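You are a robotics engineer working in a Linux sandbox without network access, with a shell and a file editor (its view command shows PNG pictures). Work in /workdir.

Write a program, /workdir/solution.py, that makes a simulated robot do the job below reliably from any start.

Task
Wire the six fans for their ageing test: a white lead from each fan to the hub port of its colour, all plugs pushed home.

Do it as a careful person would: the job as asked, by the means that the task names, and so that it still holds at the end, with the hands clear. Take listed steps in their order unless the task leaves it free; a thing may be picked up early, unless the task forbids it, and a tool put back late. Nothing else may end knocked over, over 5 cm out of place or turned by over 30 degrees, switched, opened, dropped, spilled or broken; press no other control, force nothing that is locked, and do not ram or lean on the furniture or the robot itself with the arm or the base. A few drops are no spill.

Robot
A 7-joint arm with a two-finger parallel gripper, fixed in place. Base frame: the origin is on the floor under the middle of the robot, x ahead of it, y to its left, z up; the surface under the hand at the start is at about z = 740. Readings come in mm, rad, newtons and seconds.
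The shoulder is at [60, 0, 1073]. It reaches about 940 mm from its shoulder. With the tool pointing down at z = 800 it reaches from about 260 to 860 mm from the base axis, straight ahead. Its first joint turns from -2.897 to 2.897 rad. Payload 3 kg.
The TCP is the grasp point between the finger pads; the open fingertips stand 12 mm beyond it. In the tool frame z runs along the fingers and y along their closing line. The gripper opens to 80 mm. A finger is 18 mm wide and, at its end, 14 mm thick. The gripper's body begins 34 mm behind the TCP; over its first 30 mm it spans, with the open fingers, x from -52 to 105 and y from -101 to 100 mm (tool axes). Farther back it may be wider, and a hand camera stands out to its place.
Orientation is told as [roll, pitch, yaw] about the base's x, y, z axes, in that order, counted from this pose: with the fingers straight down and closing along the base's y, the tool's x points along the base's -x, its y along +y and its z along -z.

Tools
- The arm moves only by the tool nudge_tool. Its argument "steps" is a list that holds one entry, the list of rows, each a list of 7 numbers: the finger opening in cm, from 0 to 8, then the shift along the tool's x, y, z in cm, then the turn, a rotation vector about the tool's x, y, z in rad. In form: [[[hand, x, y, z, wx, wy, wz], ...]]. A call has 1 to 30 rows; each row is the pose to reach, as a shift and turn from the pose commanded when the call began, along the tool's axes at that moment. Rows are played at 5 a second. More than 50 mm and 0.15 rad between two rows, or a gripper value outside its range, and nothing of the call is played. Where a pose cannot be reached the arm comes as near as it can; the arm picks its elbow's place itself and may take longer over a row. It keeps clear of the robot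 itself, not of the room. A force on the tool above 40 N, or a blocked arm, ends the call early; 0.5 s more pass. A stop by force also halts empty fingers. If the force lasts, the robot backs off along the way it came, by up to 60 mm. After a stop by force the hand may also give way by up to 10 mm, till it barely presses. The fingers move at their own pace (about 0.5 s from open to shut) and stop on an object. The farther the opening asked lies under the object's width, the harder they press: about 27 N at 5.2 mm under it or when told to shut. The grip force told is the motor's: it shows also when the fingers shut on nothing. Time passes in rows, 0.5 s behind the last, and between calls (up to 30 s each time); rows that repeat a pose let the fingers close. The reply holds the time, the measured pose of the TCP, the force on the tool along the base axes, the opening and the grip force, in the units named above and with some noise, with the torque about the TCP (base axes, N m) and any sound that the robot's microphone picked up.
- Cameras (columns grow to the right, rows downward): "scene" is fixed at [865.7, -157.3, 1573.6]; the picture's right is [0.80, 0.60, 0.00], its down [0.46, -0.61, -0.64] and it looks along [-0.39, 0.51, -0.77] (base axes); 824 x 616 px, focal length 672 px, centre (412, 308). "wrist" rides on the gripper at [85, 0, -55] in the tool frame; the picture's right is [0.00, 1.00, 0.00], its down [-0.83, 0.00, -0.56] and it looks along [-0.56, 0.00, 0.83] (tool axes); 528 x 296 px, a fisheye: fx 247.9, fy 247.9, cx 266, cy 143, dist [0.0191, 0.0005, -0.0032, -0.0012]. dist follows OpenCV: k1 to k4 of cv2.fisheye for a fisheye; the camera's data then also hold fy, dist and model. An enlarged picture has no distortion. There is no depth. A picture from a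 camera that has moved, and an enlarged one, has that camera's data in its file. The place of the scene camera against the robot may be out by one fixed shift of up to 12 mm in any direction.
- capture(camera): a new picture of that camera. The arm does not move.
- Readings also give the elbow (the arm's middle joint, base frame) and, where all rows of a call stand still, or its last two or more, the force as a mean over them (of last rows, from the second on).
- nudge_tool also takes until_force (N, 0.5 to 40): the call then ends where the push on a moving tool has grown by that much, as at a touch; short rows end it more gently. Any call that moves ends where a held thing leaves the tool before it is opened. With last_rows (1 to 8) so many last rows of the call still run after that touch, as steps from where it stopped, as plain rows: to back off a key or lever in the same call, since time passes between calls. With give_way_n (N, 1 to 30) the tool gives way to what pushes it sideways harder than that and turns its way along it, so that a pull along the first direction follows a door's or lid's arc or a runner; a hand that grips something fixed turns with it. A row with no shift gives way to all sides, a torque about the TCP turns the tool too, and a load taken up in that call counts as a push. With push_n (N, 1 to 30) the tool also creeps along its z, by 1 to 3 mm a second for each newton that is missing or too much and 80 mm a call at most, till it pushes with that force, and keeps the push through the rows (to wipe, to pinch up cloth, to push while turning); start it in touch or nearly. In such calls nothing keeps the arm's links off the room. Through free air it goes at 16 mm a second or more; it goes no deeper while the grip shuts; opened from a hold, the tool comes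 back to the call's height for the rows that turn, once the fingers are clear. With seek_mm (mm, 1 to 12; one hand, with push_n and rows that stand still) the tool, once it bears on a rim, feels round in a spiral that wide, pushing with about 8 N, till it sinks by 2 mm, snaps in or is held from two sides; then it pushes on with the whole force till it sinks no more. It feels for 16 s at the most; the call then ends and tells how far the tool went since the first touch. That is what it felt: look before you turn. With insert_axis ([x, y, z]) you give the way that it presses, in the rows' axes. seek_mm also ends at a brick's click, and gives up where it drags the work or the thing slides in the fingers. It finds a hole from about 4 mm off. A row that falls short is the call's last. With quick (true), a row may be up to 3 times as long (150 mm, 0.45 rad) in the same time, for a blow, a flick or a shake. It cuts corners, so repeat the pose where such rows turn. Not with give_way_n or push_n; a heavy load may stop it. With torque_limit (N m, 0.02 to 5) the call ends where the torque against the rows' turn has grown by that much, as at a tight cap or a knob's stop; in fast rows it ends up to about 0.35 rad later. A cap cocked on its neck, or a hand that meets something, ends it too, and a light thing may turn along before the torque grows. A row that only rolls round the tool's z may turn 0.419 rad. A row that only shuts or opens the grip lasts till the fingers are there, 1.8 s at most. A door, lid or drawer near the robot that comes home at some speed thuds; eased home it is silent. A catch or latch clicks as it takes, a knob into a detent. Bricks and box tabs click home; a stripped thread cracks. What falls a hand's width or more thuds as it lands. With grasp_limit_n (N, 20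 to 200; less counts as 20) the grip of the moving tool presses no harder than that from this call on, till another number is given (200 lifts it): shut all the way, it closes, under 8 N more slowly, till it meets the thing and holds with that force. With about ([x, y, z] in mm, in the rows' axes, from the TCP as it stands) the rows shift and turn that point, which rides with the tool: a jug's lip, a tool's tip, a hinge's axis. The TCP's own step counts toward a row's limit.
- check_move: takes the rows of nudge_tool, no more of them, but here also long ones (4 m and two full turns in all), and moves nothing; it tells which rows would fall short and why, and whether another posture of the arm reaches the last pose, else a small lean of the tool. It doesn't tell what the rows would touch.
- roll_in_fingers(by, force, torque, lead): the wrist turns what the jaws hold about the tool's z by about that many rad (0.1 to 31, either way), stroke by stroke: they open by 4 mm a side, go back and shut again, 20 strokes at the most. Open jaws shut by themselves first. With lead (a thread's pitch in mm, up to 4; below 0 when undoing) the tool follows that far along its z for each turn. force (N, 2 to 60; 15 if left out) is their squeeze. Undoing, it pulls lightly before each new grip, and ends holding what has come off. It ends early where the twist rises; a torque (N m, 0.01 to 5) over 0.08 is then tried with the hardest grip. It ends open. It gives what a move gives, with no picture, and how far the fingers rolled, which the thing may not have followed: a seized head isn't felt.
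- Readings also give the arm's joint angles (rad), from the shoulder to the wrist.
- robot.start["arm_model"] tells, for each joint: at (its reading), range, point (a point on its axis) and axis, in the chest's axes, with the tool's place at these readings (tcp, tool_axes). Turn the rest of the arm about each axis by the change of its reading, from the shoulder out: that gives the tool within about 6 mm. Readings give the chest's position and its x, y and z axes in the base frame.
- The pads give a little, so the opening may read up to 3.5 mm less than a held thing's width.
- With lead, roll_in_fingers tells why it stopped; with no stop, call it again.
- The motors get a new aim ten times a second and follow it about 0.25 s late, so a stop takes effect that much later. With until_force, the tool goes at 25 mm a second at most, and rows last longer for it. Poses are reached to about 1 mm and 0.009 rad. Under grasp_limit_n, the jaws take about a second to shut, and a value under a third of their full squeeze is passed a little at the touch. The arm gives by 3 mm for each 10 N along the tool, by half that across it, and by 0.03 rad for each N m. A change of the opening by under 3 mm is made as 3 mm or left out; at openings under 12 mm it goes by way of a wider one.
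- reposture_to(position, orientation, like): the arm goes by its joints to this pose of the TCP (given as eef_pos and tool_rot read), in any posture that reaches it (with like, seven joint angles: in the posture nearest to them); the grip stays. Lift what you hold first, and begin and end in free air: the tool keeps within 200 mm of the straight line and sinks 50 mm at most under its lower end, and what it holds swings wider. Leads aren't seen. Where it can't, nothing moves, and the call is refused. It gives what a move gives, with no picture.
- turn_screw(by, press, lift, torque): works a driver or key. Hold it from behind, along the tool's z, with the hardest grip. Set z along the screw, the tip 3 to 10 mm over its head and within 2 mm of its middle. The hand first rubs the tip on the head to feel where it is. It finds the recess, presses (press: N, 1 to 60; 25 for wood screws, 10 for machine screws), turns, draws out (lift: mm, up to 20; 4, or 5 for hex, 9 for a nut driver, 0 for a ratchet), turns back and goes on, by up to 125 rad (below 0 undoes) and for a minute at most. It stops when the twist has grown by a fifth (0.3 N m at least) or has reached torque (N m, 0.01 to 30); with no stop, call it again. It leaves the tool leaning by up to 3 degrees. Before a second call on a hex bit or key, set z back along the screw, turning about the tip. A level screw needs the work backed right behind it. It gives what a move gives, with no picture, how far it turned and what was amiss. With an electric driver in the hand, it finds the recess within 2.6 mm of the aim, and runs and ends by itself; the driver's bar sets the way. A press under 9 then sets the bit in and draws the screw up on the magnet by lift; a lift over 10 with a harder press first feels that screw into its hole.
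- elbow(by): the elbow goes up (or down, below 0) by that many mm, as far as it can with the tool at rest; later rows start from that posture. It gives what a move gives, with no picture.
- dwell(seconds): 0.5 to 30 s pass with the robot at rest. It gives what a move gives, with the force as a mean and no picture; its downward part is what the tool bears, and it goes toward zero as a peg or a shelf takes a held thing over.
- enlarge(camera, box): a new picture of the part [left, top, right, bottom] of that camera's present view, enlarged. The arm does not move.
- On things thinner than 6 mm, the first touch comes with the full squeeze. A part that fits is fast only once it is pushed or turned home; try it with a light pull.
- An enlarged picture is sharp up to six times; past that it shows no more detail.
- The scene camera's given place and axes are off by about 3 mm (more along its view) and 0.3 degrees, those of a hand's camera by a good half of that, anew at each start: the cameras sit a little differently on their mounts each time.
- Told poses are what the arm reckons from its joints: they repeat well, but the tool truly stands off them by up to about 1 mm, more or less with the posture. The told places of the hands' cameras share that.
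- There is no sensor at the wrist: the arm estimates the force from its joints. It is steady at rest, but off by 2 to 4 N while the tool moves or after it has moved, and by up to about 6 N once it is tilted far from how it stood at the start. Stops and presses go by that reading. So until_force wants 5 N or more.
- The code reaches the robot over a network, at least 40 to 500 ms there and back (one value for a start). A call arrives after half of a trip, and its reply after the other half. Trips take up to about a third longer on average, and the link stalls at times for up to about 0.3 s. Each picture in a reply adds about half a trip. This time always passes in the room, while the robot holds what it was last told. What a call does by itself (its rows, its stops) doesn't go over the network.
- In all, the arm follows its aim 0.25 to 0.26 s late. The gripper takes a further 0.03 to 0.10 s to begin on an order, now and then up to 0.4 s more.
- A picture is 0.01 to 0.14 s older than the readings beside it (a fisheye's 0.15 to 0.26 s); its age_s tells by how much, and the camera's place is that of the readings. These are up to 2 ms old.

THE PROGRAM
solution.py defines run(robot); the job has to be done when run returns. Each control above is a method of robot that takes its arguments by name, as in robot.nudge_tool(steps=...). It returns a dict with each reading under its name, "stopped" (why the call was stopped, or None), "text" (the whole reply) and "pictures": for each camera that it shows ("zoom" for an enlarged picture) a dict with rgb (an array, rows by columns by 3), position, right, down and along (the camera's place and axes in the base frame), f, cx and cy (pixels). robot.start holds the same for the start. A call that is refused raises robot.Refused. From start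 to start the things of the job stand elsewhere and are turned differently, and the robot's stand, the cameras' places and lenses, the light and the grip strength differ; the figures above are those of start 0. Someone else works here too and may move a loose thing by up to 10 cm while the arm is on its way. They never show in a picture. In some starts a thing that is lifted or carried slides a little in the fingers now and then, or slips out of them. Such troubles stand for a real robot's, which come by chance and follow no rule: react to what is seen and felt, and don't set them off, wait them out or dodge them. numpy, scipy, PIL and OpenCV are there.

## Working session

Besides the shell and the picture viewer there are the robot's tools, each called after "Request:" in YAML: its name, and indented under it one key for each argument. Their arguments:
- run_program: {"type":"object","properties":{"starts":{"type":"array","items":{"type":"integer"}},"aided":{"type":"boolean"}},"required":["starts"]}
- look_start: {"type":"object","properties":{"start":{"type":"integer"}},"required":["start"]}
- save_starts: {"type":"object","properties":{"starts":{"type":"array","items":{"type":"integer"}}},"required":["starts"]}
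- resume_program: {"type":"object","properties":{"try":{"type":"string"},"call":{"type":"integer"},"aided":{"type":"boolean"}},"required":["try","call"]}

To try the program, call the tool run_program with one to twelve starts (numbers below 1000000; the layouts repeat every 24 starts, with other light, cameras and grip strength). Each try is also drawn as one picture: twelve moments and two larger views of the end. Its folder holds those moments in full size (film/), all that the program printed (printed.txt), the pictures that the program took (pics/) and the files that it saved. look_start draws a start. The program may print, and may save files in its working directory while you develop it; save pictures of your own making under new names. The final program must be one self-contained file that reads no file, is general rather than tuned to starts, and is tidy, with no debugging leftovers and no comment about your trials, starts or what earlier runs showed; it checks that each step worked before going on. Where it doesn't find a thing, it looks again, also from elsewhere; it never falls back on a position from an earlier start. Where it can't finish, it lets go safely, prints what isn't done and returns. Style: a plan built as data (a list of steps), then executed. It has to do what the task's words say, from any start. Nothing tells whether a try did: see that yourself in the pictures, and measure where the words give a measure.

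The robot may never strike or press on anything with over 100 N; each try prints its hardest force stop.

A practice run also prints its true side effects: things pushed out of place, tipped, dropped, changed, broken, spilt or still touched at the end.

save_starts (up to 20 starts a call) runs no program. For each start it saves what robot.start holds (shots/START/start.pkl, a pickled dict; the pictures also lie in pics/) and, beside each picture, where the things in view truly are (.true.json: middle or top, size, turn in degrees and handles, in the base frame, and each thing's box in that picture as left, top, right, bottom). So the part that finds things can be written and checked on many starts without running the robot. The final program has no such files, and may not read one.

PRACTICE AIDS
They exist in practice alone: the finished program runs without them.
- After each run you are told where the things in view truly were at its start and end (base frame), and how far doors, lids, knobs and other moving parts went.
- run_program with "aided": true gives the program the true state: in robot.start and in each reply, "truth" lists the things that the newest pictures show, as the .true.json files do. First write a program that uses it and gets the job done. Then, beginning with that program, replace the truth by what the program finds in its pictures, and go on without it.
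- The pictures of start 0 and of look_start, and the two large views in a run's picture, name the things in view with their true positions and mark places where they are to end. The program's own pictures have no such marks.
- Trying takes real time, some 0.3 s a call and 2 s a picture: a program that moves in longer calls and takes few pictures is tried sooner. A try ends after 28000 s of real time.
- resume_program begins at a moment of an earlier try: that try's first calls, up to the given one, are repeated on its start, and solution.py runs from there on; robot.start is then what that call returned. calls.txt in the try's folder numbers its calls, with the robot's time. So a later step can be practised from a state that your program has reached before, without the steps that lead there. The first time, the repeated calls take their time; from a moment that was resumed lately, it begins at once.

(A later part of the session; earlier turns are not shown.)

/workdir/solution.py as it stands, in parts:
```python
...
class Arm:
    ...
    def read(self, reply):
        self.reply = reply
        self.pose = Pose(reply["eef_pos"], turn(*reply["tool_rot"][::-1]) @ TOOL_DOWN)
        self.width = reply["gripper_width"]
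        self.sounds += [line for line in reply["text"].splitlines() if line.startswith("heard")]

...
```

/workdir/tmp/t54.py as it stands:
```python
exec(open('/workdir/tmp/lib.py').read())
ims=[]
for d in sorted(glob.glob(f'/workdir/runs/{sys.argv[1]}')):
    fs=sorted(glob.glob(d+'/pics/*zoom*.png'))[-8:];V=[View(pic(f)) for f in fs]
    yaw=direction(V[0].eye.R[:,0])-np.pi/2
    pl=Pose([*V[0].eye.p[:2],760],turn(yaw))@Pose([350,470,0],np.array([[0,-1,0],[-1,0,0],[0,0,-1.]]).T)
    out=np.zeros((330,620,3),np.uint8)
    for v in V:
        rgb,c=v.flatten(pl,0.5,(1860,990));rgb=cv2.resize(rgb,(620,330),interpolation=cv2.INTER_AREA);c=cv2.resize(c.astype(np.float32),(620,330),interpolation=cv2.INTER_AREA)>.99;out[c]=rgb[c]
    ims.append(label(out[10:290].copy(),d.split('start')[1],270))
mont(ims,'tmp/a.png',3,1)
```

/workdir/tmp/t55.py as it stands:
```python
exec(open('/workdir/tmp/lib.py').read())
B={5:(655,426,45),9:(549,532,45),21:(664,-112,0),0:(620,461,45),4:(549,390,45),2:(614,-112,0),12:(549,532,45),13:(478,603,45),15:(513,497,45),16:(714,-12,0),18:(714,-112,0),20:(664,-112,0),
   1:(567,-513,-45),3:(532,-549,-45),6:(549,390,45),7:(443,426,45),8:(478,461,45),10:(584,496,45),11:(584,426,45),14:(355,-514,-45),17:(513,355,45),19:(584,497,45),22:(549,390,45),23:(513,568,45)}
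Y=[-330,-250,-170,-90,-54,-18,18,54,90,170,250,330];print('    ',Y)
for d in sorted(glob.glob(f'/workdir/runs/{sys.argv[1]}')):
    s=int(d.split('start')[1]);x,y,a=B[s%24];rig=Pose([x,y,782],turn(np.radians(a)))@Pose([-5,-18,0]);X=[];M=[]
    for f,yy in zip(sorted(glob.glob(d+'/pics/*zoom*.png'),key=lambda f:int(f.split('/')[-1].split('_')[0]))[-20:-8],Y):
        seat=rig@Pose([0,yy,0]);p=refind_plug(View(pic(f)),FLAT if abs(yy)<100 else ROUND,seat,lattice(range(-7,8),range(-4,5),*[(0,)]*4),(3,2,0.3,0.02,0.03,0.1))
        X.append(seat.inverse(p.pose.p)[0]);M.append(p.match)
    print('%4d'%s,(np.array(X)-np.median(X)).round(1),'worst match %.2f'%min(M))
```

Request:
run_program:
  starts: [24001,48003,72006,96007,120008,144010,168011,192014,216017,240019,264022,288023]

```text
start 24001: the program ran to its end; ended at 702 s after 595 calls; force stops 0; side effects: none; picture: runs/025_start24001/film.png
truly, at the start (base frame, mm): test lead middle [614.0, -164.0, 742.0]; flat plug middle [756.0, -181.0, 744.0], turned -114.0 degrees; round plug middle [722.0, -258.0, 745.0], turned -114.0 degrees; test lead middle [437.0, -298.0, 742.0]; flat plug middle [577.0, -327.0, 744.0], turned -119.0 degrees; round plug middle [536.0, -401.0, 745.0], turned -119.0 degrees; test lead middle [543.0, -321.0, 743.0]; flat plug middle [674.0, -377.0, 744.0], turned -130.0 degrees; round plug middle [620.0, -441.0, 745.0], turned -130.0 degrees; test lead middle [408.0, -444.0, 743.0]; flat plug middle [549.0, -470.0, 744.0], turned -117.0 degrees; round plug middle [510.0, -543.0, 745.0], turned -119.0 degrees; test lead middle [333.0, -509.0, 743.0]; flat plug middle [433.0, -610.0, 744.0], turned -146.0 degrees; round plug middle [359.0, -650.0, 745.0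], turned -154.0 degrees; test lead middle [115.0, -583.0, 742.0]
truly, at the end (base frame, mm): test lead middle [617.0, -310.0, 770.0]; flat plug middle [593.0, -488.0, 782.0], turned -135.0 degrees; round plug middle [788.0, -293.0, 782.0], turned -135.0 degrees; test lead middle [564.0, -339.0, 759.0]; flat plug middle [618.0, -462.0, 782.0], turned -135.0 degrees; round plug middle [675.0, -406.0, 782.0], turned -135.0 degrees; test lead middle [574.0, -379.0, 762.0]; flat plug middle [542.0, -539.0, 782.0], turned -135.0 degrees; round plug middle [731.0, -349.0, 782.0], turned -135.0 degrees; test lead middle [403.0, -498.0, 757.0]; flat plug middle [567.0, -513.0, 782.0], turned -135.0 degrees; round plug middle [434.0, -646.0, 782.0], turned -135.0 degrees; test lead middle [339.0, -558.0, 758.0]; flat plug middle [491.0, -590.0, 782.0], turned -135.0 degrees; round plug middle [378.0, -703.0, 782.0], turned -135.0 degrees; test lead middle [337.0, -578.0, 762.0]
Planning anew: other leads lie differently now.
Planning anew: the plug first had to be drawn clear.
Planning anew: the plug first had to be drawn clear.
All six fans are wired.

start 48003: the program ran to its end; ended at 877 s after 624 calls; force stops 0; side effects: none; picture: runs/025_start48003/film.png
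truly, at the start (base frame, mm): test lead middle [644.0, -213.0, 743.0]; flat plug middle [782.0, -238.0, 744.0], turned -120.0 degrees; round plug middle [748.0, -315.0, 745.0], turned -117.0 degrees; test lead middle [591.0, -208.0, 743.0]; flat plug middle [674.0, -325.0, 745.0], turned -158.0 degrees; round plug middle [595.0, -350.0, 745.0], turned -162.0 degrees; test lead middle [446.0, -414.0, 742.0]; flat plug middle [584.0, -448.0, 744.0], turned -121.0 degrees; round plug middle [541.0, -520.0, 745.0], turned -121.0 degrees; test lead middle [340.0, -424.0, 743.0]; flat plug middle [482.0, -437.0, 744.0], turned -112.0 degrees; round plug middle [450.0, -515.0, 745.0], turned -112.0 degrees; test lead middle [257.0, -586.0, 742.0]; flat plug middle [376.0, -665.0, 744.0], turned -140.0 degrees; round plug middle [312.0, -718.0, 745.0], turned -140.0 degrees; test lead middle [40.0, -696.0, 742.0]
truly, at the end (base frame, mm): test lead middle [510.0, -464.0, 771.0]; flat plug middle [583.0, -498.0, 782.0], turned -135.0 degrees; round plug middle [639.0, -441.0, 782.0], turned -133.0 degrees; test lead middle [565.0, -360.0, 757.0]; flat plug middle [557.0, -523.0, 782.0], turned -135.0 degrees; round plug middle [753.0, -328.0, 782.0], turned 45.0 degrees; test lead middle [374.0, -526.0, 758.0]; flat plug middle [532.0, -549.0, 782.0], turned -135.0 degrees; round plug middle [399.0, -682.0, 782.0], turned -135.0 degrees; test lead middle [524.0, -424.0, 769.0]; flat plug middle [506.0, -574.0, 782.0], turned -135.0 degrees; round plug middle [696.0, -385.0, 782.0], turned -135.0 degrees; test lead middle [312.0, -585.0, 757.0]; flat plug middle [455.0, -625.0, 782.0], turned -135.0 degrees; round plug middle [343.0, -738.0, 782.0], turned -135.0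 degrees; test lead middle [302.0, -614.0, 761.0]
Planning anew: other leads lie differently now.
Planning anew: other leads lie differently now.
Planning anew: a plug is not home.
All six fans are wired.

start 72006: the program ran to its end; ended at 604 s after 563 calls; force stops 0; side effects: none; picture: runs/025_start72006/film.png
truly, at the start (base frame, mm): test lead middle [173.0, 327.0, 741.0]; flat plug middle [250.0, 447.0, 744.0], turned -50.0 degrees; round plug middle [305.0, 383.0, 745.0], turned -50.0 degrees; test lead middle [217.0, 386.0, 742.0]; flat plug middle [305.0, 497.0, 744.0], turned -56.0 degrees; round plug middle [353.0, 428.0, 745.0], turned -56.0 degrees; test lead middle [380.0, 334.0, 743.0]; flat plug middle [415.0, 480.0, 744.0], turned -48.0 degrees; round plug middle [472.0, 417.0, 745.0], turned -48.0 degrees; test lead middle [387.0, 202.0, 742.0]; flat plug middle [424.0, 340.0, 744.0], turned -32.0 degrees; round plug middle [495.0, 295.0, 745.0], turned -32.0 degrees; test lead middle [405.0, 75.0, 738.0]; flat plug middle [476.0, 198.0, 744.0], turned -47.0 degrees; round plug middle [533.0, 137.0, 746.0], turned -48.0 degrees; test lead middle [682.0, 8.0, 742.0]
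truly, at the end (base frame, mm): test lead middle [380.0, 384.0, 759.0]; flat plug middle [498.0, 441.0, 782.0], turned -45.0 degrees; round plug middle [441.0, 498.0, 782.0], turned -45.0 degrees; test lead middle [343.0, 438.0, 766.0]; flat plug middle [523.0, 416.0, 782.0], turned -45.0 degrees; round plug middle [328.0, 611.0, 782.0], turned 135.0 degrees; test lead middle [416.0, 400.0, 761.0]; flat plug middle [574.0, 365.0, 782.0], turned -45.0 degrees; round plug middle [385.0, 555.0, 782.0], turned -45.0 degrees; test lead middle [521.0, 237.0, 760.0]; flat plug middle [549.0, 390.0, 782.0], turned -45.0 degrees; round plug middle [682.0, 258.0, 782.0], turned -45.0 degrees; test lead middle [584.0, 171.0, 757.0]; flat plug middle [625.0, 314.0, 782.0], turned -45.0 degrees; round plug middle [738.0, 201.0, 782.0], turned -45.0 degrees; test lead middle [614.0, 160.0, 762.0]
Planning anew: other leads lie differently now.
Planning anew: the plug first had to be drawn clear.
All six fans are wired.

start 96007: the program ran to its end; ended at 621 s after 525 calls; force stops 0; side effects: none; picture: runs/025_start96007/film.png
truly, at the start (base frame, mm): test lead middle [84.0, 447.0, 742.0]; flat plug middle [91.0, 590.0, 744.0], turned -20.0 degrees; round plug middle [170.0, 561.0, 746.0], turned -20.0 degrees; test lead middle [112.0, 514.0, 745.0]; flat plug middle [232.0, 584.0, 744.0], turned -77.0 degrees; round plug middle [251.0, 502.0, 745.0], turned -77.0 degrees; test lead middle [364.0, 187.0, 742.0]; flat plug middle [363.0, 329.0, 744.0], turned -17.0 degrees; round plug middle [444.0, 305.0, 745.0], turned -17.0 degrees; test lead middle [349.0, 296.0, 745.0]; flat plug middle [432.0, 392.0, 744.0], turned -44.0 degrees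; round plug middle [493.0, 334.0, 745.0], turned -44.0 degrees; test lead middle [469.0, 122.0, 742.0]; flat plug middle [520.0, 256.0, 744.0], turned -38.0 degrees; round plug middle [586.0, 204.0, 745.0], turned -38.0 degrees; test lead middle [506.0, 1.0, 742.0]
truly, at the end (base frame, mm): test lead middle [241.0, 475.0, 772.0]; flat plug middle [417.0, 451.0, 782.0], turned -45.0 degrees; round plug middle [222.0, 646.0, 782.0], turned -45.0 degrees; test lead middle [281.0, 424.0, 768.0]; flat plug middle [468.0, 400.0, 782.0], turned -45.0 degrees; round plug middle [279.0, 590.0, 782.0], turned 135.0 degrees; test lead middle [415.0, 272.0, 759.0]; flat plug middle [443.0, 426.0, 782.0], turned -45.0 degrees; round plug middle [576.0, 293.0, 782.0], turned -45.0 degrees; test lead middle [286.0, 413.0, 762.0]; flat plug middle [392.0, 477.0, 782.0], turned -45.0 degrees; round plug middle [335.0, 533.0, 782.0], turned -45.0 degrees; test lead middle [479.0, 205.0, 757.0]; flat plug middle [519.0, 349.0, 782.0], turned -45.0 degrees; round plug middle [632.0, 236.0, 782.0], turned -45.0 degrees; test lead middle [507.0, 196.0, 762.0]
Planning anew: other leads lie differently now.
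All six fans are wired.

start 120008: the program ran to its end; ended at 847 s after 613 calls; force stops 0; side effects: none; picture: runs/025_start120008/film.png
truly, at the start (base frame, mm): test lead middle [121.0, 490.0, 742.0]; flat plug middle [141.0, 632.0, 744.0], turned -25.0 degrees; round plug middle [218.0, 596.0, 745.0], turned -26.0 degrees; test lead middle [180.0, 387.0, 742.0]; flat plug middle [285.0, 485.0, 744.0], turned -64.0 degrees; round plug middle [321.0, 409.0, 745.0], turned -64.0 degrees; test lead middle [315.0, 317.0, 745.0]; flat plug middle [354.0, 453.0, 744.0], turned -37.0 degrees; round plug middle [421.0, 403.0, 745.0], turned -37.0 degrees; test lead middle [312.0, 323.0, 742.0]; flat plug middle [402.0, 434.0, 744.0], turned -56.0 degrees; round plug middle [449.0, 364.0, 745.0], turned -56.0 degrees; test lead middle [467.0, 258.0, 742.0]; flat plug middle [569.0, 358.0, 744.0], turned -63.0 degrees; round plug middle [608.0, 284.0, 745.0], turned -63.0 degrees; test lead middle [518.0, 101.0, 742.0]
truly, at the end (base frame, mm): test lead middle [276.0, 511.0, 771.0]; flat plug middle [452.0, 487.0, 782.0], turned -45.0 degrees; round plug middle [258.0, 682.0, 782.0], turned -45.0 degrees; test lead middle [358.0, 545.0, 776.0]; flat plug middle [503.0, 436.0, 782.0], turned -45.0 degrees; round plug middle [313.0, 624.0, 781.0], turned -45.0 degrees; test lead middle [436.0, 339.0, 761.0]; flat plug middle [478.0, 461.0, 781.0], turned -45.0 degrees; round plug middle [611.0, 328.0, 782.0], turned -45.0 degrees; test lead middle [337.0, 436.0, 759.0]; flat plug middle [427.0, 512.0, 782.0], turned -45.0 degrees; round plug middle [371.0, 569.0, 782.0], turned -45.0 degrees; test lead middle [517.0, 238.0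, 757.0]; flat plug middle [554.0, 385.0, 782.0], turned -45.0 degrees; round plug middle [668.0, 272.0, 782.0], turned -45.0 degrees; test lead middle [543.0, 231.0, 761.0]
Planning anew: other leads lie differently now.
Planning anew: the plug first had to be drawn clear.
Planning anew: the plug first had to be drawn clear.
Planning anew: the plug first had to be drawn clear.
Planning anew: the plug first had to be drawn clear.
All six fans are wired.

start 144010: the program ran to its end; ended at 796 s after 616 calls; force stops 0; side effects: none; picture: runs/025_start144010/film.png
truly, at the start (base frame, mm): test lead middle [199.0, 615.0, 742.0]; flat plug middle [279.0, 733.0, 744.0], turned -51.0 degrees; round plug middle [332.0, 668.0, 745.0], turned -51.0 degrees; test lead middle [370.0, 479.0, 743.0]; flat plug middle [380.0, 622.0, 744.0], turned -25.0 degrees; round plug middle [458.0, 590.0, 746.0], turned -24.0 degrees; test lead middle [407.0, 459.0, 742.0]; flat plug middle [500.0, 569.0, 744.0], turned -56.0 degrees; round plug middle [544.0, 497.0, 745.0], turned -57.0 degrees; test lead middle [502.0, 233.0, 743.0]; flat plug middle [520.0, 375.0, 744.0], turned -23.0 degrees; round plug middle [598.0, 340.0, 745.0], turned -28.0 degrees; test lead middle [584.0, 176.0, 742.0]; flat plug middle [664.0, 295.0, 744.0], turned -51.0 degrees; round plug middle [716.0, 229.0, 745.0], turned -52.0 degrees; test lead middle [628.0, 247.0, 743.0]
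truly, at the end (base frame, mm): test lead middle [383.0, 549.0, 771.0]; flat plug middle [558.0, 522.0, 782.0], turned -45.0 degrees; round plug middle [363.0, 717.0, 782.0], turned -45.0 degrees; test lead middle [419.0, 486.0, 756.0]; flat plug middle [533.0, 548.0, 782.0], turned -45.0 degrees; round plug middle [477.0, 604.0, 782.0], turned -45.0 degrees; test lead middle [451.0, 505.0, 767.0]; flat plug middle [609.0, 471.0, 782.0], turned -45.0 degrees; round plug middle [420.0, 661.0, 782.0], turned -45.0 degrees; test lead middle [556.0, 343.0, 759.0]; flat plug middle [584.0, 497.0, 782.0], turned -45.0 degrees; round plug middle [717.0, 364.0, 782.0], turned -45.0 degrees; test lead middle [650.0, 266.0, 761.0]; flat plug middle [635.0, 446.0, 782.0], turned -45.0 degrees; round plug middle [830.0, 251.0, 782.0], turned -45.0 degrees; test lead middle [644.0, 264.0, 757.0]
Planning anew: other leads lie differently now.
Planning anew: other leads lie differently now.
Planning anew: the plug first had to be drawn clear.
All six fans are wired.

start 168011: the program ran to its end; ended at 836 s after 596 calls; force stops 0; side effects: none; picture: runs/025_start168011/film.png
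truly, at the start (base frame, mm): test lead middle [191.0, 505.0, 742.0]; flat plug middle [233.0, 641.0, 744.0], turned -34.0 degrees; round plug middle [303.0, 594.0, 745.0], turned -34.0 degrees; test lead middle [266.0, 303.0, 741.0]; flat plug middle [372.0, 399.0, 744.0], turned -65.0 degrees; round plug middle [407.0, 324.0, 745.0], turned -70.0 degrees; test lead middle [348.0, 322.0, 742.0]; flat plug middle [448.0, 424.0, 744.0], turned -61.0 degrees; round plug middle [488.0, 350.0, 745.0], turned -61.0 degrees; test lead middle [521.0, 253.0, 743.0]; flat plug middle [592.0, 378.0, 744.0], turned -47.0 degrees; round plug middle [648.0, 314.0, 745.0], turned -46.0 degrees; test lead middle [506.0, 137.0, 742.0]; flat plug middle [569.0, 262.0, 744.0], turned -55.0 degrees; round plug middle [633.0, 205.0, 745.0], turned -44.0 degrees; test lead middle [622.0, 80.0, 742.0]
truly, at the end (base frame, mm): test lead middle [381.0, 476.0, 770.0]; flat plug middle [559.0, 451.0, 782.0], turned -45.0 degrees; round plug middle [364.0, 646.0, 782.0], turned -45.0 degrees; test lead middle [449.0, 430.0, 768.0]; flat plug middle [610.0, 400.0, 782.0], turned -45.0 degrees; round plug middle [420.0, 590.0, 782.0], turned -45.0 degrees; test lead middle [414.0, 421.0, 756.0]; flat plug middle [533.0, 477.0, 782.0], turned -45.0 degrees; round plug middle [477.0, 533.0, 782.0], turned -45.0 degrees; test lead middle [562.0, 266.0, 758.0]; flat plug middle [584.0, 426.0, 782.0], turned -45.0 degrees; round plug middle [717.0, 293.0, 782.0], turned -45.0 degrees; test lead middle [649.0, 196.0, 760.0]; flat plug middle [635.0, 375.0, 782.0], turned -45.0 degrees; round plug middle [830.0, 180.0, 782.0], turned -45.0 degrees; test lead middle [628.0, 197.0, 759.0]
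Planning anew: other leads lie differently now.
Planning anew: other leads lie differently now.
Planning anew: other leads lie differently now.
Planning anew: other leads lie differently now.
Planning anew: the plug first had to be drawn clear.
All six fans are wired.

start 192014: the program ran to its end; ended at 728 s after 633 calls; force stops 0; side effects: none; picture: runs/025_start192014/film.png
truly, at the start (base frame, mm): test lead middle [430.0, -92.0, 742.0]; flat plug middle [555.0, -161.0, 744.0], turned -136.0 degrees; round plug middle [494.0, -220.0, 745.0], turned -136.0 degrees; test lead middle [194.0, -305.0, 742.0]; flat plug middle [336.0, -314.0, 744.0], turned -111.0 degrees; round plug middle [307.0, -393.0, 745.0], turned -111.0 degrees; test lead middle [223.0, -419.0, 745.0]; flat plug middle [368.0, -422.0, 744.0], turned -115.0 degrees; round plug middle [332.0, -498.0, 745.0], turned -115.0 degrees; test lead middle [173.0, -469.0, 742.0]; flat plug middle [297.0, -540.0, 744.0], turned -137.0 degrees; round plug middle [235.0, -597.0, 745.0], turned -137.0 degrees; test lead middle [35.0, -648.0, 742.0]; flat plug middle [177.0, -665.0, 744.0], turned -114.0 degrees; round plug middle [143.0, -742.0, 745.0], turned -114.0 degrees; test lead middle [-130.0, -642.0, 743.0]
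truly, at the end (base frame, mm): test lead middle [404.0, -311.0, 772.0]; flat plug middle [381.0, -488.0, 782.0], turned -135.0 degrees; round plug middle [576.0, -293.0, 782.0], turned -135.0 degrees; test lead middle [368.0, -379.0, 768.0]; flat plug middle [330.0, -539.0, 782.0], turned -135.0 degrees; round plug middle [519.0, -350.0, 782.0], turned -135.0 degrees; test lead middle [329.0, -382.0, 764.0]; flat plug middle [406.0, -462.0, 782.0], turned -135.0 degrees; round plug middle [463.0, -406.0, 782.0], turned -135.0 degrees; test lead middle [199.0, -488.0, 757.0]; flat plug middle [355.0, -513.0, 782.0], turned -135.0 degrees; round plug middle [222.0, -646.0, 782.0], turned -135.0 degrees; test lead middle [126.0, -560.0, 756.0]; flat plug middle [278.0, -590.0, 782.0], turned -135.0 degrees; round plug middle [166.0, -703.0, 782.0], turned -135.0 degrees; test lead middle [127.0, -576.0, 762.0]
Planning anew: the lead is not where it was.
Planning anew: other leads lie differently now.
Planning anew: other leads lie differently now.
Planning anew: the plug first had to be drawn clear.
Planning anew: the plug first had to be drawn clear.
All six fans are wired.

start 216017: the program ran to its end; ended at 676 s after 600 calls; force stops 0; side effects: none; picture: runs/025_start216017/film.png
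truly, at the start (base frame, mm): test lead middle [175.0, 449.0, 743.0]; flat plug middle [223.0, 584.0, 744.0], turned -36.0 degrees; round plug middle [290.0, 534.0, 745.0], turned -39.0 degrees; test lead middle [198.0, 372.0, 743.0]; flat plug middle [305.0, 460.0, 745.0], turned -64.0 degrees; round plug middle [343.0, 388.0, 745.0], turned -68.0 degrees; test lead middle [317.0, 295.0, 742.0]; flat plug middle [415.0, 410.0, 744.0], turned -73.0 degrees; round plug middle [439.0, 329.0, 745.0], turned -73.0 degrees; test lead middle [435.0, 142.0, 742.0]; flat plug middle [491.0, 274.0, 744.0], turned -40.0 degrees; round plug middle [556.0, 220.0, 745.0], turned -40.0 degrees; test lead middle [492.0, 30.0, 742.0]; flat plug middle [570.0, 149.0, 744.0], turned -50.0 degrees; round plug middle [624.0, 85.0, 745.0], turned -50.0 degrees; test lead middle [670.0, -8.0, 742.0]
truly, at the end (base frame, mm): test lead middle [308.0, 407.0, 765.0]; flat plug middle [488.0, 381.0, 782.0], turned -45.0 degrees; round plug middle [293.0, 576.0, 782.0], turned -45.0 degrees; test lead middle [341.0, 348.0, 764.0]; flat plug middle [462.0, 406.0, 782.0], turned -45.0 degrees; round plug middle [406.0, 463.0, 782.0], turned -45.0 degrees; test lead middle [471.0, 247.0, 763.0]; flat plug middle [513.0, 355.0, 782.0], turned -45.0 degrees; round plug middle [646.0, 222.0, 782.0], turned -45.0 degrees; test lead middle [399.0, 330.0, 764.0]; flat plug middle [539.0, 330.0, 782.0], turned -45.0 degrees; round plug middle [349.0, 519.0, 782.0], turned -45.0 degrees; test lead middle [547.0, 139.0, 757.0]; flat plug middle [590.0, 279.0, 782.0], turned -45.0 degrees; round plug middle [703.0, 166.0, 782.0], turned -45.0 degrees; test lead middle [581.0, 123.0, 760.0]
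Planning anew: other leads lie differently now.
Planning anew: other leads lie differently now.
Planning anew: the plug first had to be drawn clear.
Planning anew: the fingers shut to 2.5 mm on what should be 11.0 mm wide.
Planning anew: the plug first had to be drawn clear.
All six fans are wired.

start 240019: the program ran to its end; ended at 642 s after 595 calls; force stops 0; side effects: none; picture: runs/025_start240019/film.png
truly, at the start (base frame, mm): test lead middle [205.0, 597.0, 742.0]; flat plug middle [272.0, 723.0, 744.0], turned -45.0 degrees; round plug middle [332.0, 663.0, 745.0], turned -45.0 degrees; test lead middle [265.0, 481.0, 743.0]; flat plug middle [373.0, 574.0, 744.0], turned -67.0 degrees; round plug middle [407.0, 497.0, 745.0], turned -67.0 degrees; test lead middle [347.0, 494.0, 742.0]; flat plug middle [450.0, 593.0, 744.0], turned -63.0 degrees; round plug middle [488.0, 517.0, 745.0], turned -63.0 degrees; test lead middle [470.0, 382.0, 742.0]; flat plug middle [566.0, 487.0, 744.0], turned -60.0 degrees; round plug middle [609.0, 415.0, 745.0], turned -60.0 degrees; test lead middle [556.0, 180.0, 742.0]; flat plug middle [629.0, 302.0, 744.0], turned -48.0 degrees; round plug middle [686.0, 240.0, 745.0], turned -48.0 degrees; test lead middle [718.0, 171.0, 742.0]
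truly, at the end (base frame, mm): test lead middle [383.0, 549.0, 771.0]; flat plug middle [559.0, 522.0, 782.0], turned -45.0 degrees; round plug middle [363.0, 717.0, 782.0], turned -45.0 degrees; test lead middle [450.0, 501.0, 766.0]; flat plug middle [609.0, 471.0, 782.0], turned -45.0 degrees; round plug middle [420.0, 661.0, 782.0], turned -45.0 degrees; test lead middle [407.0, 498.0, 758.0]; flat plug middle [533.0, 548.0, 782.0], turned -45.0 degrees; round plug middle [476.0, 604.0, 782.0], turned -45.0 degrees; test lead middle [556.0, 343.0, 758.0]; flat plug middle [584.0, 497.0, 782.0], turned -45.0 degrees; round plug middle [717.0, 364.0, 782.0], turned -45.0 degrees; test lead middle [617.0, 279.0, 759.0]; flat plug middle [660.0, 420.0, 782.0], turned -45.0 degrees; round plug middle [774.0, 307.0, 782.0], turned -45.0 degrees; test lead middle [651.0, 265.0, 761.0]
Planning anew: other leads lie differently now.
Planning anew: the plug first had to be drawn clear.
All six fans are wired.

start 264022: the program ran to its end; ended at 2123 s after 1326 calls; force stops 0; side effects: none; picture: runs/025_start264022/film.png
truly, at the start (base frame, mm): test lead middle [209.0, 358.0, 742.0]; flat plug middle [249.0, 495.0, 744.0], turned -33.0 degrees; round plug middle [317.0, 450.0, 745.0], turned -32.0 degrees; test lead middle [333.0, 380.0, 742.0]; flat plug middle [371.0, 518.0, 744.0], turned -33.0 degrees; round plug middle [442.0, 472.0, 745.0], turned -33.0 degrees; test lead middle [363.0, 356.0, 744.0]; flat plug middle [479.0, 436.0, 744.0], turned -75.0 degrees; round plug middle [502.0, 355.0, 745.0], turned -75.0 degrees; test lead middle [364.0, 213.0, 742.0]; flat plug middle [429.0, 340.0, 744.0], turned -44.0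 degrees; round plug middle [489.0, 282.0, 745.0], turned -44.0 degrees; test lead middle [572.0, 44.0, 742.0]; flat plug middle [584.0, 186.0, 744.0], turned -22.0 degrees; round plug middle [662.0, 154.0, 745.0], turned -22.0 degrees; test lead middle [759.0, -17.0, 742.0]
truly, at the end (base frame, mm): test lead middle [345.0, 437.0, 764.0]; flat plug middle [523.0, 416.0, 782.0], turned -45.0 degrees; round plug middle [328.0, 611.0, 782.0], turned 135.0 degrees; test lead middle [380.0, 383.0, 757.0]; flat plug middle [498.0, 441.0, 782.0], turned -45.0 degrees; round plug middle [441.0, 498.0, 782.0], turned -45.0 degrees; test lead middle [522.0, 236.0, 759.0]; flat plug middle [549.0, 390.0, 782.0], turned -45.0 degrees; round plug middle [682.0, 258.0, 782.0], turned -45.0 degrees; test lead middle [429.0, 370.0, 765.0]; flat plug middle [574.0, 365.0, 782.0], turned 135.0 degrees; round plug middle [385.0, 555.0, 782.0], turned -46.0 degrees; test lead middle [593.0, 164.0, 756.0]; flat plug middle [625.0, 314.0, 782.0], turned -45.0 degrees; round plug middle [738.0, 201.0, 782.0], turned -45.0 degrees; test lead middle [614.0, 159.0, 762.0]
Planning anew: the lead is not where it was.
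Planning anew: other leads lie differently now.
Planning anew: the plug first had to be drawn clear.
Planning anew: the plug first had to be drawn clear.
Planning anew: the plug first had to be drawn clear.
Planning anew: the lead is twisted, so that its flat plug stands on its edge.
Planning anew: the fingers shut to 8.2 mm on what should be 11.0 mm wide.
Planning anew: the fingers have no room at the plug or along its cable.
Planning anew: other leads lie differently now.
Planning anew: the plug first had to be drawn clear.
Planning anew: the plug first had to be drawn clear.
Planning anew: the plug first had to be drawn clear.
Planning anew: the plug first had to be drawn clear.
Planning anew: the plug first had to be drawn clear.
Planning anew: the plug is not seen where it was.
Planning anew: the plug first had to be drawn clear.
Planning anew: the plug first had to be drawn clear.
Planning anew: the plug first had to be drawn clear.
Planning anew: the plug first had to be drawn clear.
Planning anew: the plug first had to be drawn clear.
Planning anew: the plug first had to be drawn clear.
Planning anew: the plug first had to be drawn clear.
Planning anew: the plug first had to be drawn clear.
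Planning anew: the plug first had to be drawn clear.
Planning anew: the plug first had to be drawn clear.
Planning anew: the plug first had to be drawn clear.
Planning anew: the plug first had to be drawn clear.
Planning anew: the plug is not seen where it was.
Planning anew: the plug first had to be drawn clear.
Planning anew: the plug did not snap in.
Planning anew: the plug first had to be drawn clear.
All six fans are wired.

start 288023: the program ran to its end; ended at 837 s after 559 calls; force stops 0; side effects: none; picture: runs/025_start288023/film.png
truly, at the start (base frame, mm): test lead middle [80.0, 628.0, 742.0]; flat plug middle [193.0, 714.0, 744.0], turned -70.0 degrees; round plug middle [222.0, 635.0, 745.0], turned -70.0 degrees; test lead middle [258.0, 542.0, 742.0]; flat plug middle [285.0, 682.0, 744.0], turned -28.0 degrees; round plug middle [359.0, 642.0, 745.0], turned -28.0 degrees; test lead middle [316.0, 419.0, 742.0]; flat plug middle [433.0, 501.0, 744.0], turned -72.0 degrees; round plug middle [459.0, 421.0, 746.0], turned -72.0 degrees; test lead middle [441.0, 463.0, 744.0]; flat plug middle [451.0, 615.0, 744.0], turned -50.0 degrees; round plug middle [505.0, 551.0, 745.0], turned -50.0 degrees; test lead middle [538.0, 336.0, 745.0]; flat plug middle [621.0, 461.0, 744.0], turned -65.0 degrees; round plug middle [656.0, 385.0, 745.0], turned -65.0 degrees; test lead middle [548.0, 225.0, 742.0]
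truly, at the end (base frame, mm): test lead middle [327.0, 629.0, 764.0]; flat plug middle [488.0, 593.0, 782.0], turned -45.0 degrees; round plug middle [293.0, 788.0, 782.0], turned -45.0 degrees; test lead middle [344.0, 560.0, 758.0]; flat plug middle [462.0, 618.0, 782.0], turned -45.0 degrees; round plug middle [406.0, 675.0, 782.0], turned -45.0 degrees; test lead middle [366.0, 551.0, 761.0]; flat plug middle [539.0, 542.0, 782.0], turned 135.0 degrees; round plug middle [349.0, 731.0, 782.0], turned -45.0 degrees; test lead middle [518.0, 394.0, 759.0]; flat plug middle [513.0, 567.0, 782.0], turned -45.0 degrees; round plug middle [646.0, 435.0, 782.0], turned -45.0 degrees; test lead middle [562.0, 336.0, 760.0]; flat plug middle [590.0, 491.0, 782.0], turned -45.0 degrees; round plug middle [703.0, 378.0, 782.0], turned -45.0 degrees; test lead middle [579.0, 337.0, 760.0]
Planning anew: other leads lie differently now.
Planning anew: other leads lie differently now.
Planning anew: the plug first had to be drawn clear.
All six fans are wired.
```

```bash
cd /workdir && python tmp/t55.py '025_*'; python tmp/t54.py '025_*' && echo ok
```

```text
     [-330, -250, -170, -90, -54, -18, 18, 54, 90, 170, 250, 330]
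120008 [-0.  -0.1 -0.1  0.  -0.1 -0.  -0.5  0.2  0.1  0.   0.4  0.4] worst match 0.83
144010 [-0.3 -0.   0.  -0.  -0.1 -0.2  0.   0.  -0.   0.2  0.   0.4] worst match 1.00
168011 [-0.3 -0.3 -0.2 -0.2 -0.2  0.1  0.   0.1 -0.   0.3  0.3  0.2] worst match 0.99
192014 [-0.1 -0.1  0.  -0.1 -0.   0.3  0.2 -0.  -0.1  0.   0.2  0.4] worst match 0.92
216017 [ 0.1 -0.1  0.3 -0.4 -0.2 -0.2  0.1 -0.   0.1  0.   0.  -0. ] worst match 1.00
24001 [ 0.2  0.3  0.4  0.2 -0.1  0.1 -0.2 -0.1 -0.2 -0.2 -0.3  0.1] worst match 0.99
240019 [ 0.6  0.5  0.1 -0.1 -0.   0.   0.   0.1 -0.3 -0.3 -0.2 -0.3] worst match 0.94
264022 [ 0.4 -0.   0.2  0.2  0.   0.1 -0.2 -0.1 -0.2  0.  -0.  -0.3] worst match 1.00
288023 [ 0.2 -0.  -0.2  0.1 -0.1 -0.   0.   0.1 -0.  -0.1  0.1  0. ] worst match 1.00
48003 [-0.   0.3  0.  -0.1  0.  -0.   0.1  0.2  0.1 -0.1 -0.  -0.2] worst match 0.99
72006 [ 0.2  0.2 -0.  -0.3 -0.  -0.  -0.3 -0.1  0.   0.   0.   0. ] worst match 0.98
96007 [ 0.2 -0.1  0.  -0.1 -0.1 -0.   0.1 -0.  -0.   0.1  0.   0.3] worst match 1.00
ok
```

```bash
cd /workdir && ls -la solution.py && wc -l solution.py && python3 -c "import ast;ast.parse(open('solution.py').read());print('parses')" && grep -nE "open\(|imwrite|pickle|truth|np\.save|np\.load" solution.py; ls -dt tries/* 2>/dev/null | head -3; ls
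```

```text
-rw-r--r-- 1 agent agent 81491 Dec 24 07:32 solution.py
1581 solution.py
parses
pics
runs
shots
solution.py
src
start0
tmp
```

View /workdir/tmp/a.png

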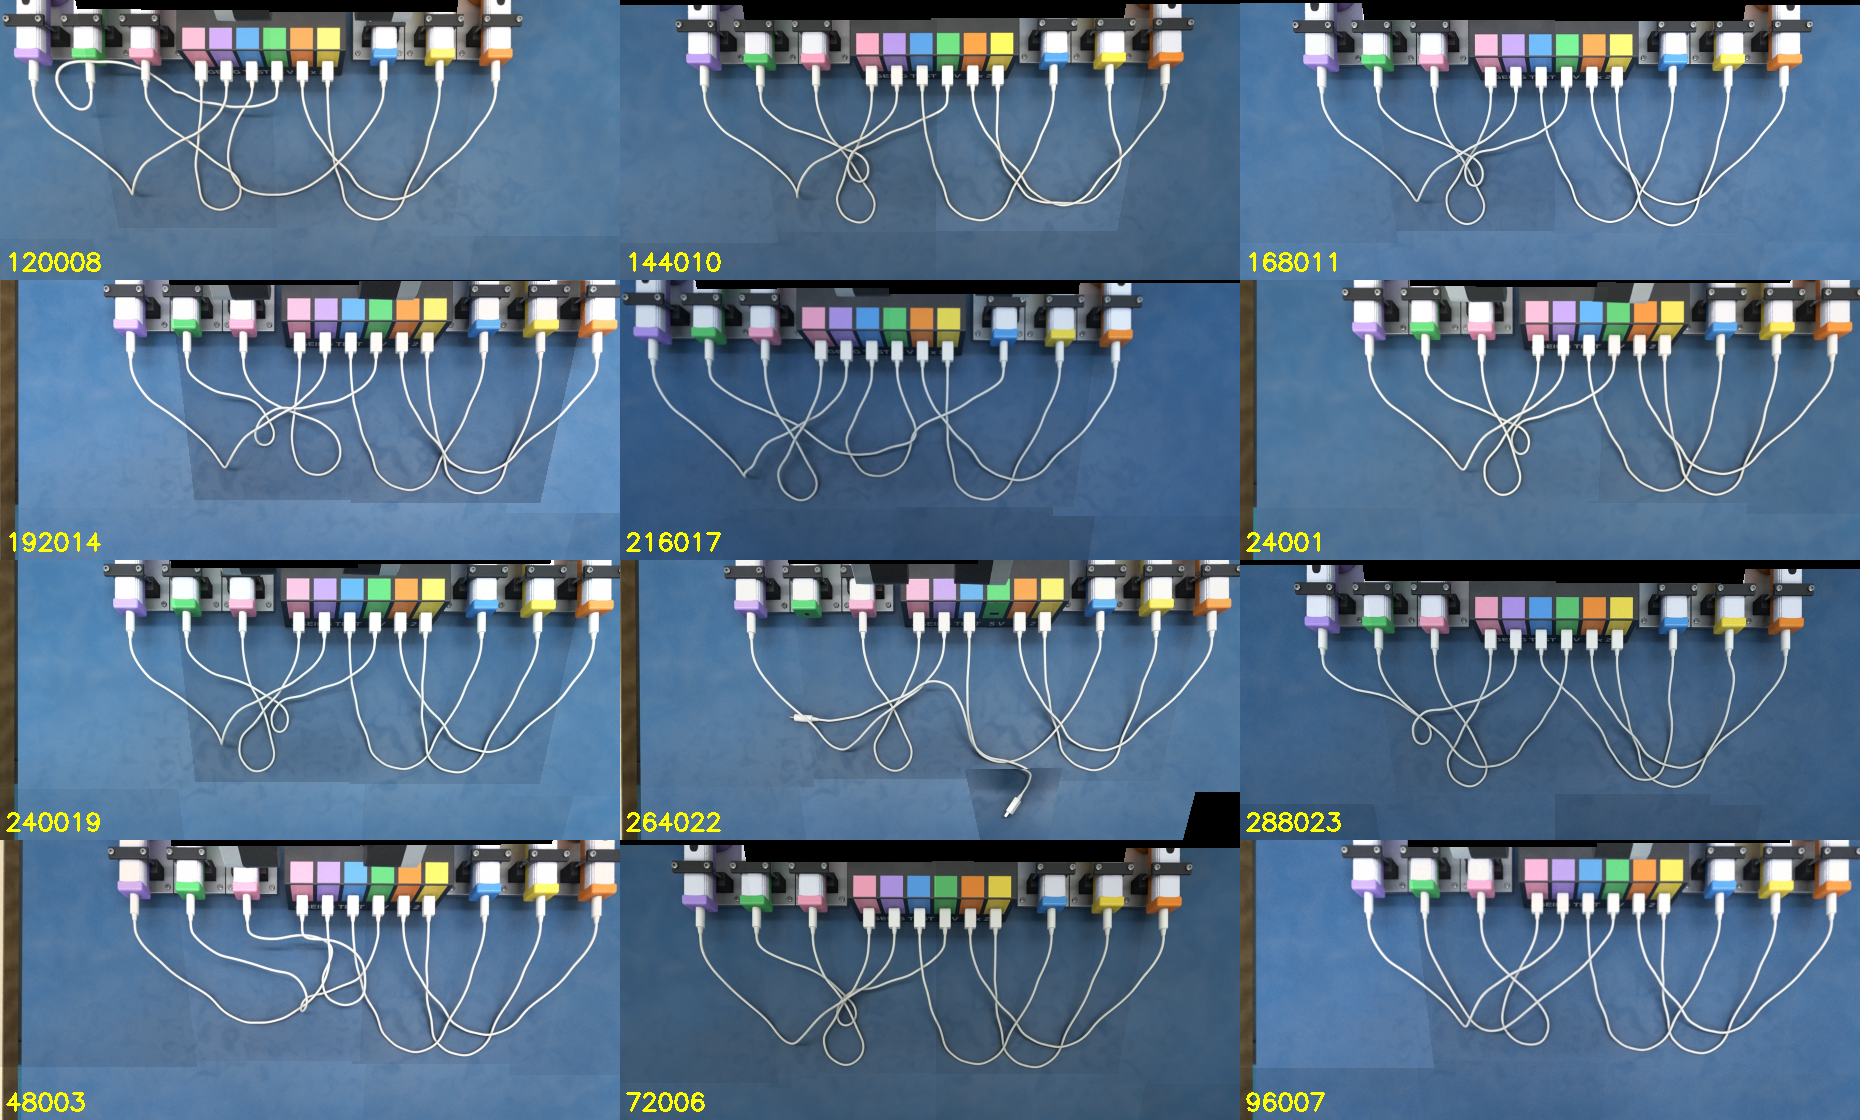

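```bash
cd /workdir && ls runs | tail -4; d=$(find runs -type d -name '*264022*' | head -1); echo $d; ls $d; echo; ls $d/film; echo; ls $d/pics | wc -l; ls $d/pics | sort -V | tail -8; echo; wc -l $d/calls.txt; tail -n 12 $d/calls.txt | cut -c1-170; echo; cat $d/printed.txt | cut -c1-200 | tail -n 70; find runs -name '*264022*'; ls -t tmp/*.py | head -5
```

```text
025_start288023
025_start48003
025_start72006
025_start96007
runs/025_start264022
calls.txt
film
film.png
pics
printed.txt
solution.py

00_0s.png
01_57s.png
02_125s.png
03_193s.png
04_309s.png
05_480s.png
06_751s.png
07_922s.png
08_1135s.png
09_1397s.png
10_1810s.png
11_2123s.png

1076
1392_zoom.json
1392_zoom.png
1393_zoom.json
1393_zoom.png
1394_zoom.json
1394_zoom.png
1395_zoom.json
1395_zoom.png

1326 runs/025_start264022/calls.txt
1315 2109.3 s enlarge
1316 2113.2 s nudge_tool
1317 2114.3 s nudge_tool
1318 2114.6 s enlarge
1319 2115.2 s enlarge
1320 2115.8 s enlarge
1321 2116.4 s enlarge
1322 2116.9 s enlarge
1323 2117.5 s enlarge
1324 2118.0 s enlarge
1325 2118.6 s enlarge
1326 2122.4 s nudge_tool

Planning anew: the lead is not where it was.
Planning anew: other leads lie differently now.
Planning anew: the plug first had to be drawn clear.
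Planning anew: the plug first had to be drawn clear.
Planning anew: the plug first had to be drawn clear.
Planning anew: the lead is twisted, so that its flat plug stands on its edge.
Planning anew: the fingers shut to 8.2 mm on what should be 11.0 mm wide.
Planning anew: the fingers have no room at the plug or along its cable.
Planning anew: other leads lie differently now.
Planning anew: the plug first had to be drawn clear.
Planning anew: the plug first had to be drawn clear.
Planning anew: the plug first had to be drawn clear.
Planning anew: the plug first had to be drawn clear.
Planning anew: the plug first had to be drawn clear.
Planning anew: the plug is not seen where it was.
Planning anew: the plug first had to be drawn clear.
Planning anew: the plug first had to be drawn clear.
Planning anew: the plug first had to be drawn clear.
Planning anew: the plug first had to be drawn clear.
Planning anew: the plug first had to be drawn clear.
Planning anew: the plug first had to be drawn clear.
Planning anew: the plug first had to be drawn clear.
Planning anew: the plug first had to be drawn clear.
Planning anew: the plug first had to be drawn clear.
Planning anew: the plug first had to be drawn clear.
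Planning anew: the plug first had to be drawn clear.
Planning anew: the plug first had to be drawn clear.
Planning anew: the plug is not seen where it was.
Planning anew: the plug first had to be drawn clear.
Planning anew: the plug did not snap in.
Planning anew: the plug first had to be drawn clear.
All six fans are wired.
runs/025_start264022
tmp/t55.py
tmp/t54.py
tmp/unused.py
tmp/t53.py
tmp/lg.py
```

```bash
cd /workdir && cat tmp/t55.py; echo ------; for f in $(grep -l "tmp/a.png" $(ls -t tmp/*.py | head -6)); do echo "## $f"; cat $f; done
```

```text
exec(open('/workdir/tmp/lib.py').read())
B={5:(655,426,45),9:(549,532,45),21:(664,-112,0),0:(620,461,45),4:(549,390,45),2:(614,-112,0),12:(549,532,45),13:(478,603,45),15:(513,497,45),16:(714,-12,0),18:(714,-112,0),20:(664,-112,0),
   1:(567,-513,-45),3:(532,-549,-45),6:(549,390,45),7:(443,426,45),8:(478,461,45),10:(584,496,45),11:(584,426,45),14:(355,-514,-45),17:(513,355,45),19:(584,497,45),22:(549,390,45),23:(513,568,45)}
Y=[-330,-250,-170,-90,-54,-18,18,54,90,170,250,330];print('    ',Y)
for d in sorted(glob.glob(f'/workdir/runs/{sys.argv[1]}')):
    s=int(d.split('start')[1]);x,y,a=B[s%24];rig=Pose([x,y,782],turn(np.radians(a)))@Pose([-5,-18,0]);X=[];M=[]
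    for f,yy in zip(sorted(glob.glob(d+'/pics/*zoom*.png'),key=lambda f:int(f.split('/')[-1].split('_')[0]))[-20:-8],Y):
        seat=rig@Pose([0,yy,0]);p=refind_plug(View(pic(f)),FLAT if abs(yy)<100 else ROUND,seat,lattice(range(-7,8),range(-4,5),*[(0,)]*4),(3,2,0.3,0.02,0.03,0.1))
        X.append(seat.inverse(p.pose.p)[0]);M.append(p.match)
    print('%4d'%s,(np.array(X)-np.median(X)).round(1),'worst match %.2f'%min(M))
------
## tmp/t54.py
exec(open('/workdir/tmp/lib.py').read())
ims=[]
for d in sorted(glob.glob(f'/workdir/runs/{sys.argv[1]}')):
    fs=sorted(glob.glob(d+'/pics/*zoom*.png'))[-8:];V=[View(pic(f)) for f in fs]
    yaw=direction(V[0].eye.R[:,0])-np.pi/2
    pl=Pose([*V[0].eye.p[:2],760],turn(yaw))@Pose([350,470,0],np.array([[0,-1,0],[-1,0,0],[0,0,-1.]]).T)
    out=np.zeros((330,620,3),np.uint8)
    for v in V:
        rgb,c=v.flatten(pl,0.5,(1860,990));rgb=cv2.resize(rgb,(620,330),interpolation=cv2.INTER_AREA);c=cv2.resize(c.astype(np.float32),(620,330),interpolation=cv2.INTER_AREA)>.99;out[c]=rgb[c]
    ims.append(label(out[10:290].copy(),d.split('start')[1],270))
mont(ims,'tmp/a.png',3,1)
```

```bash
cd /workdir && sed -i "s|fs=sorted(glob.glob(d+'/pics/\*zoom\*.png'))\[-8:\]|fs=sorted(glob.glob(d+'/pics/*zoom*.png'),key=lambda f:int(f.split('/')[-1].split('_')[0]))[-8:]|" tmp/t54.py && grep -n "fs=" tmp/t54.py | cut -c1-140 && python3 tmp/t54.py '025_*' && for d in runs/024_* runs/025_*; do cmp -s $d/solution.py solution.py || echo "differs: $d"; done; echo compared
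```

```text
4:    fs=sorted(glob.glob(d+'/pics/*zoom*.png'),key=lambda f:int(f.split('/')[-1].split('_')[0]))[-8:];V=[View(pic(f)) for f in fs]
compared
```

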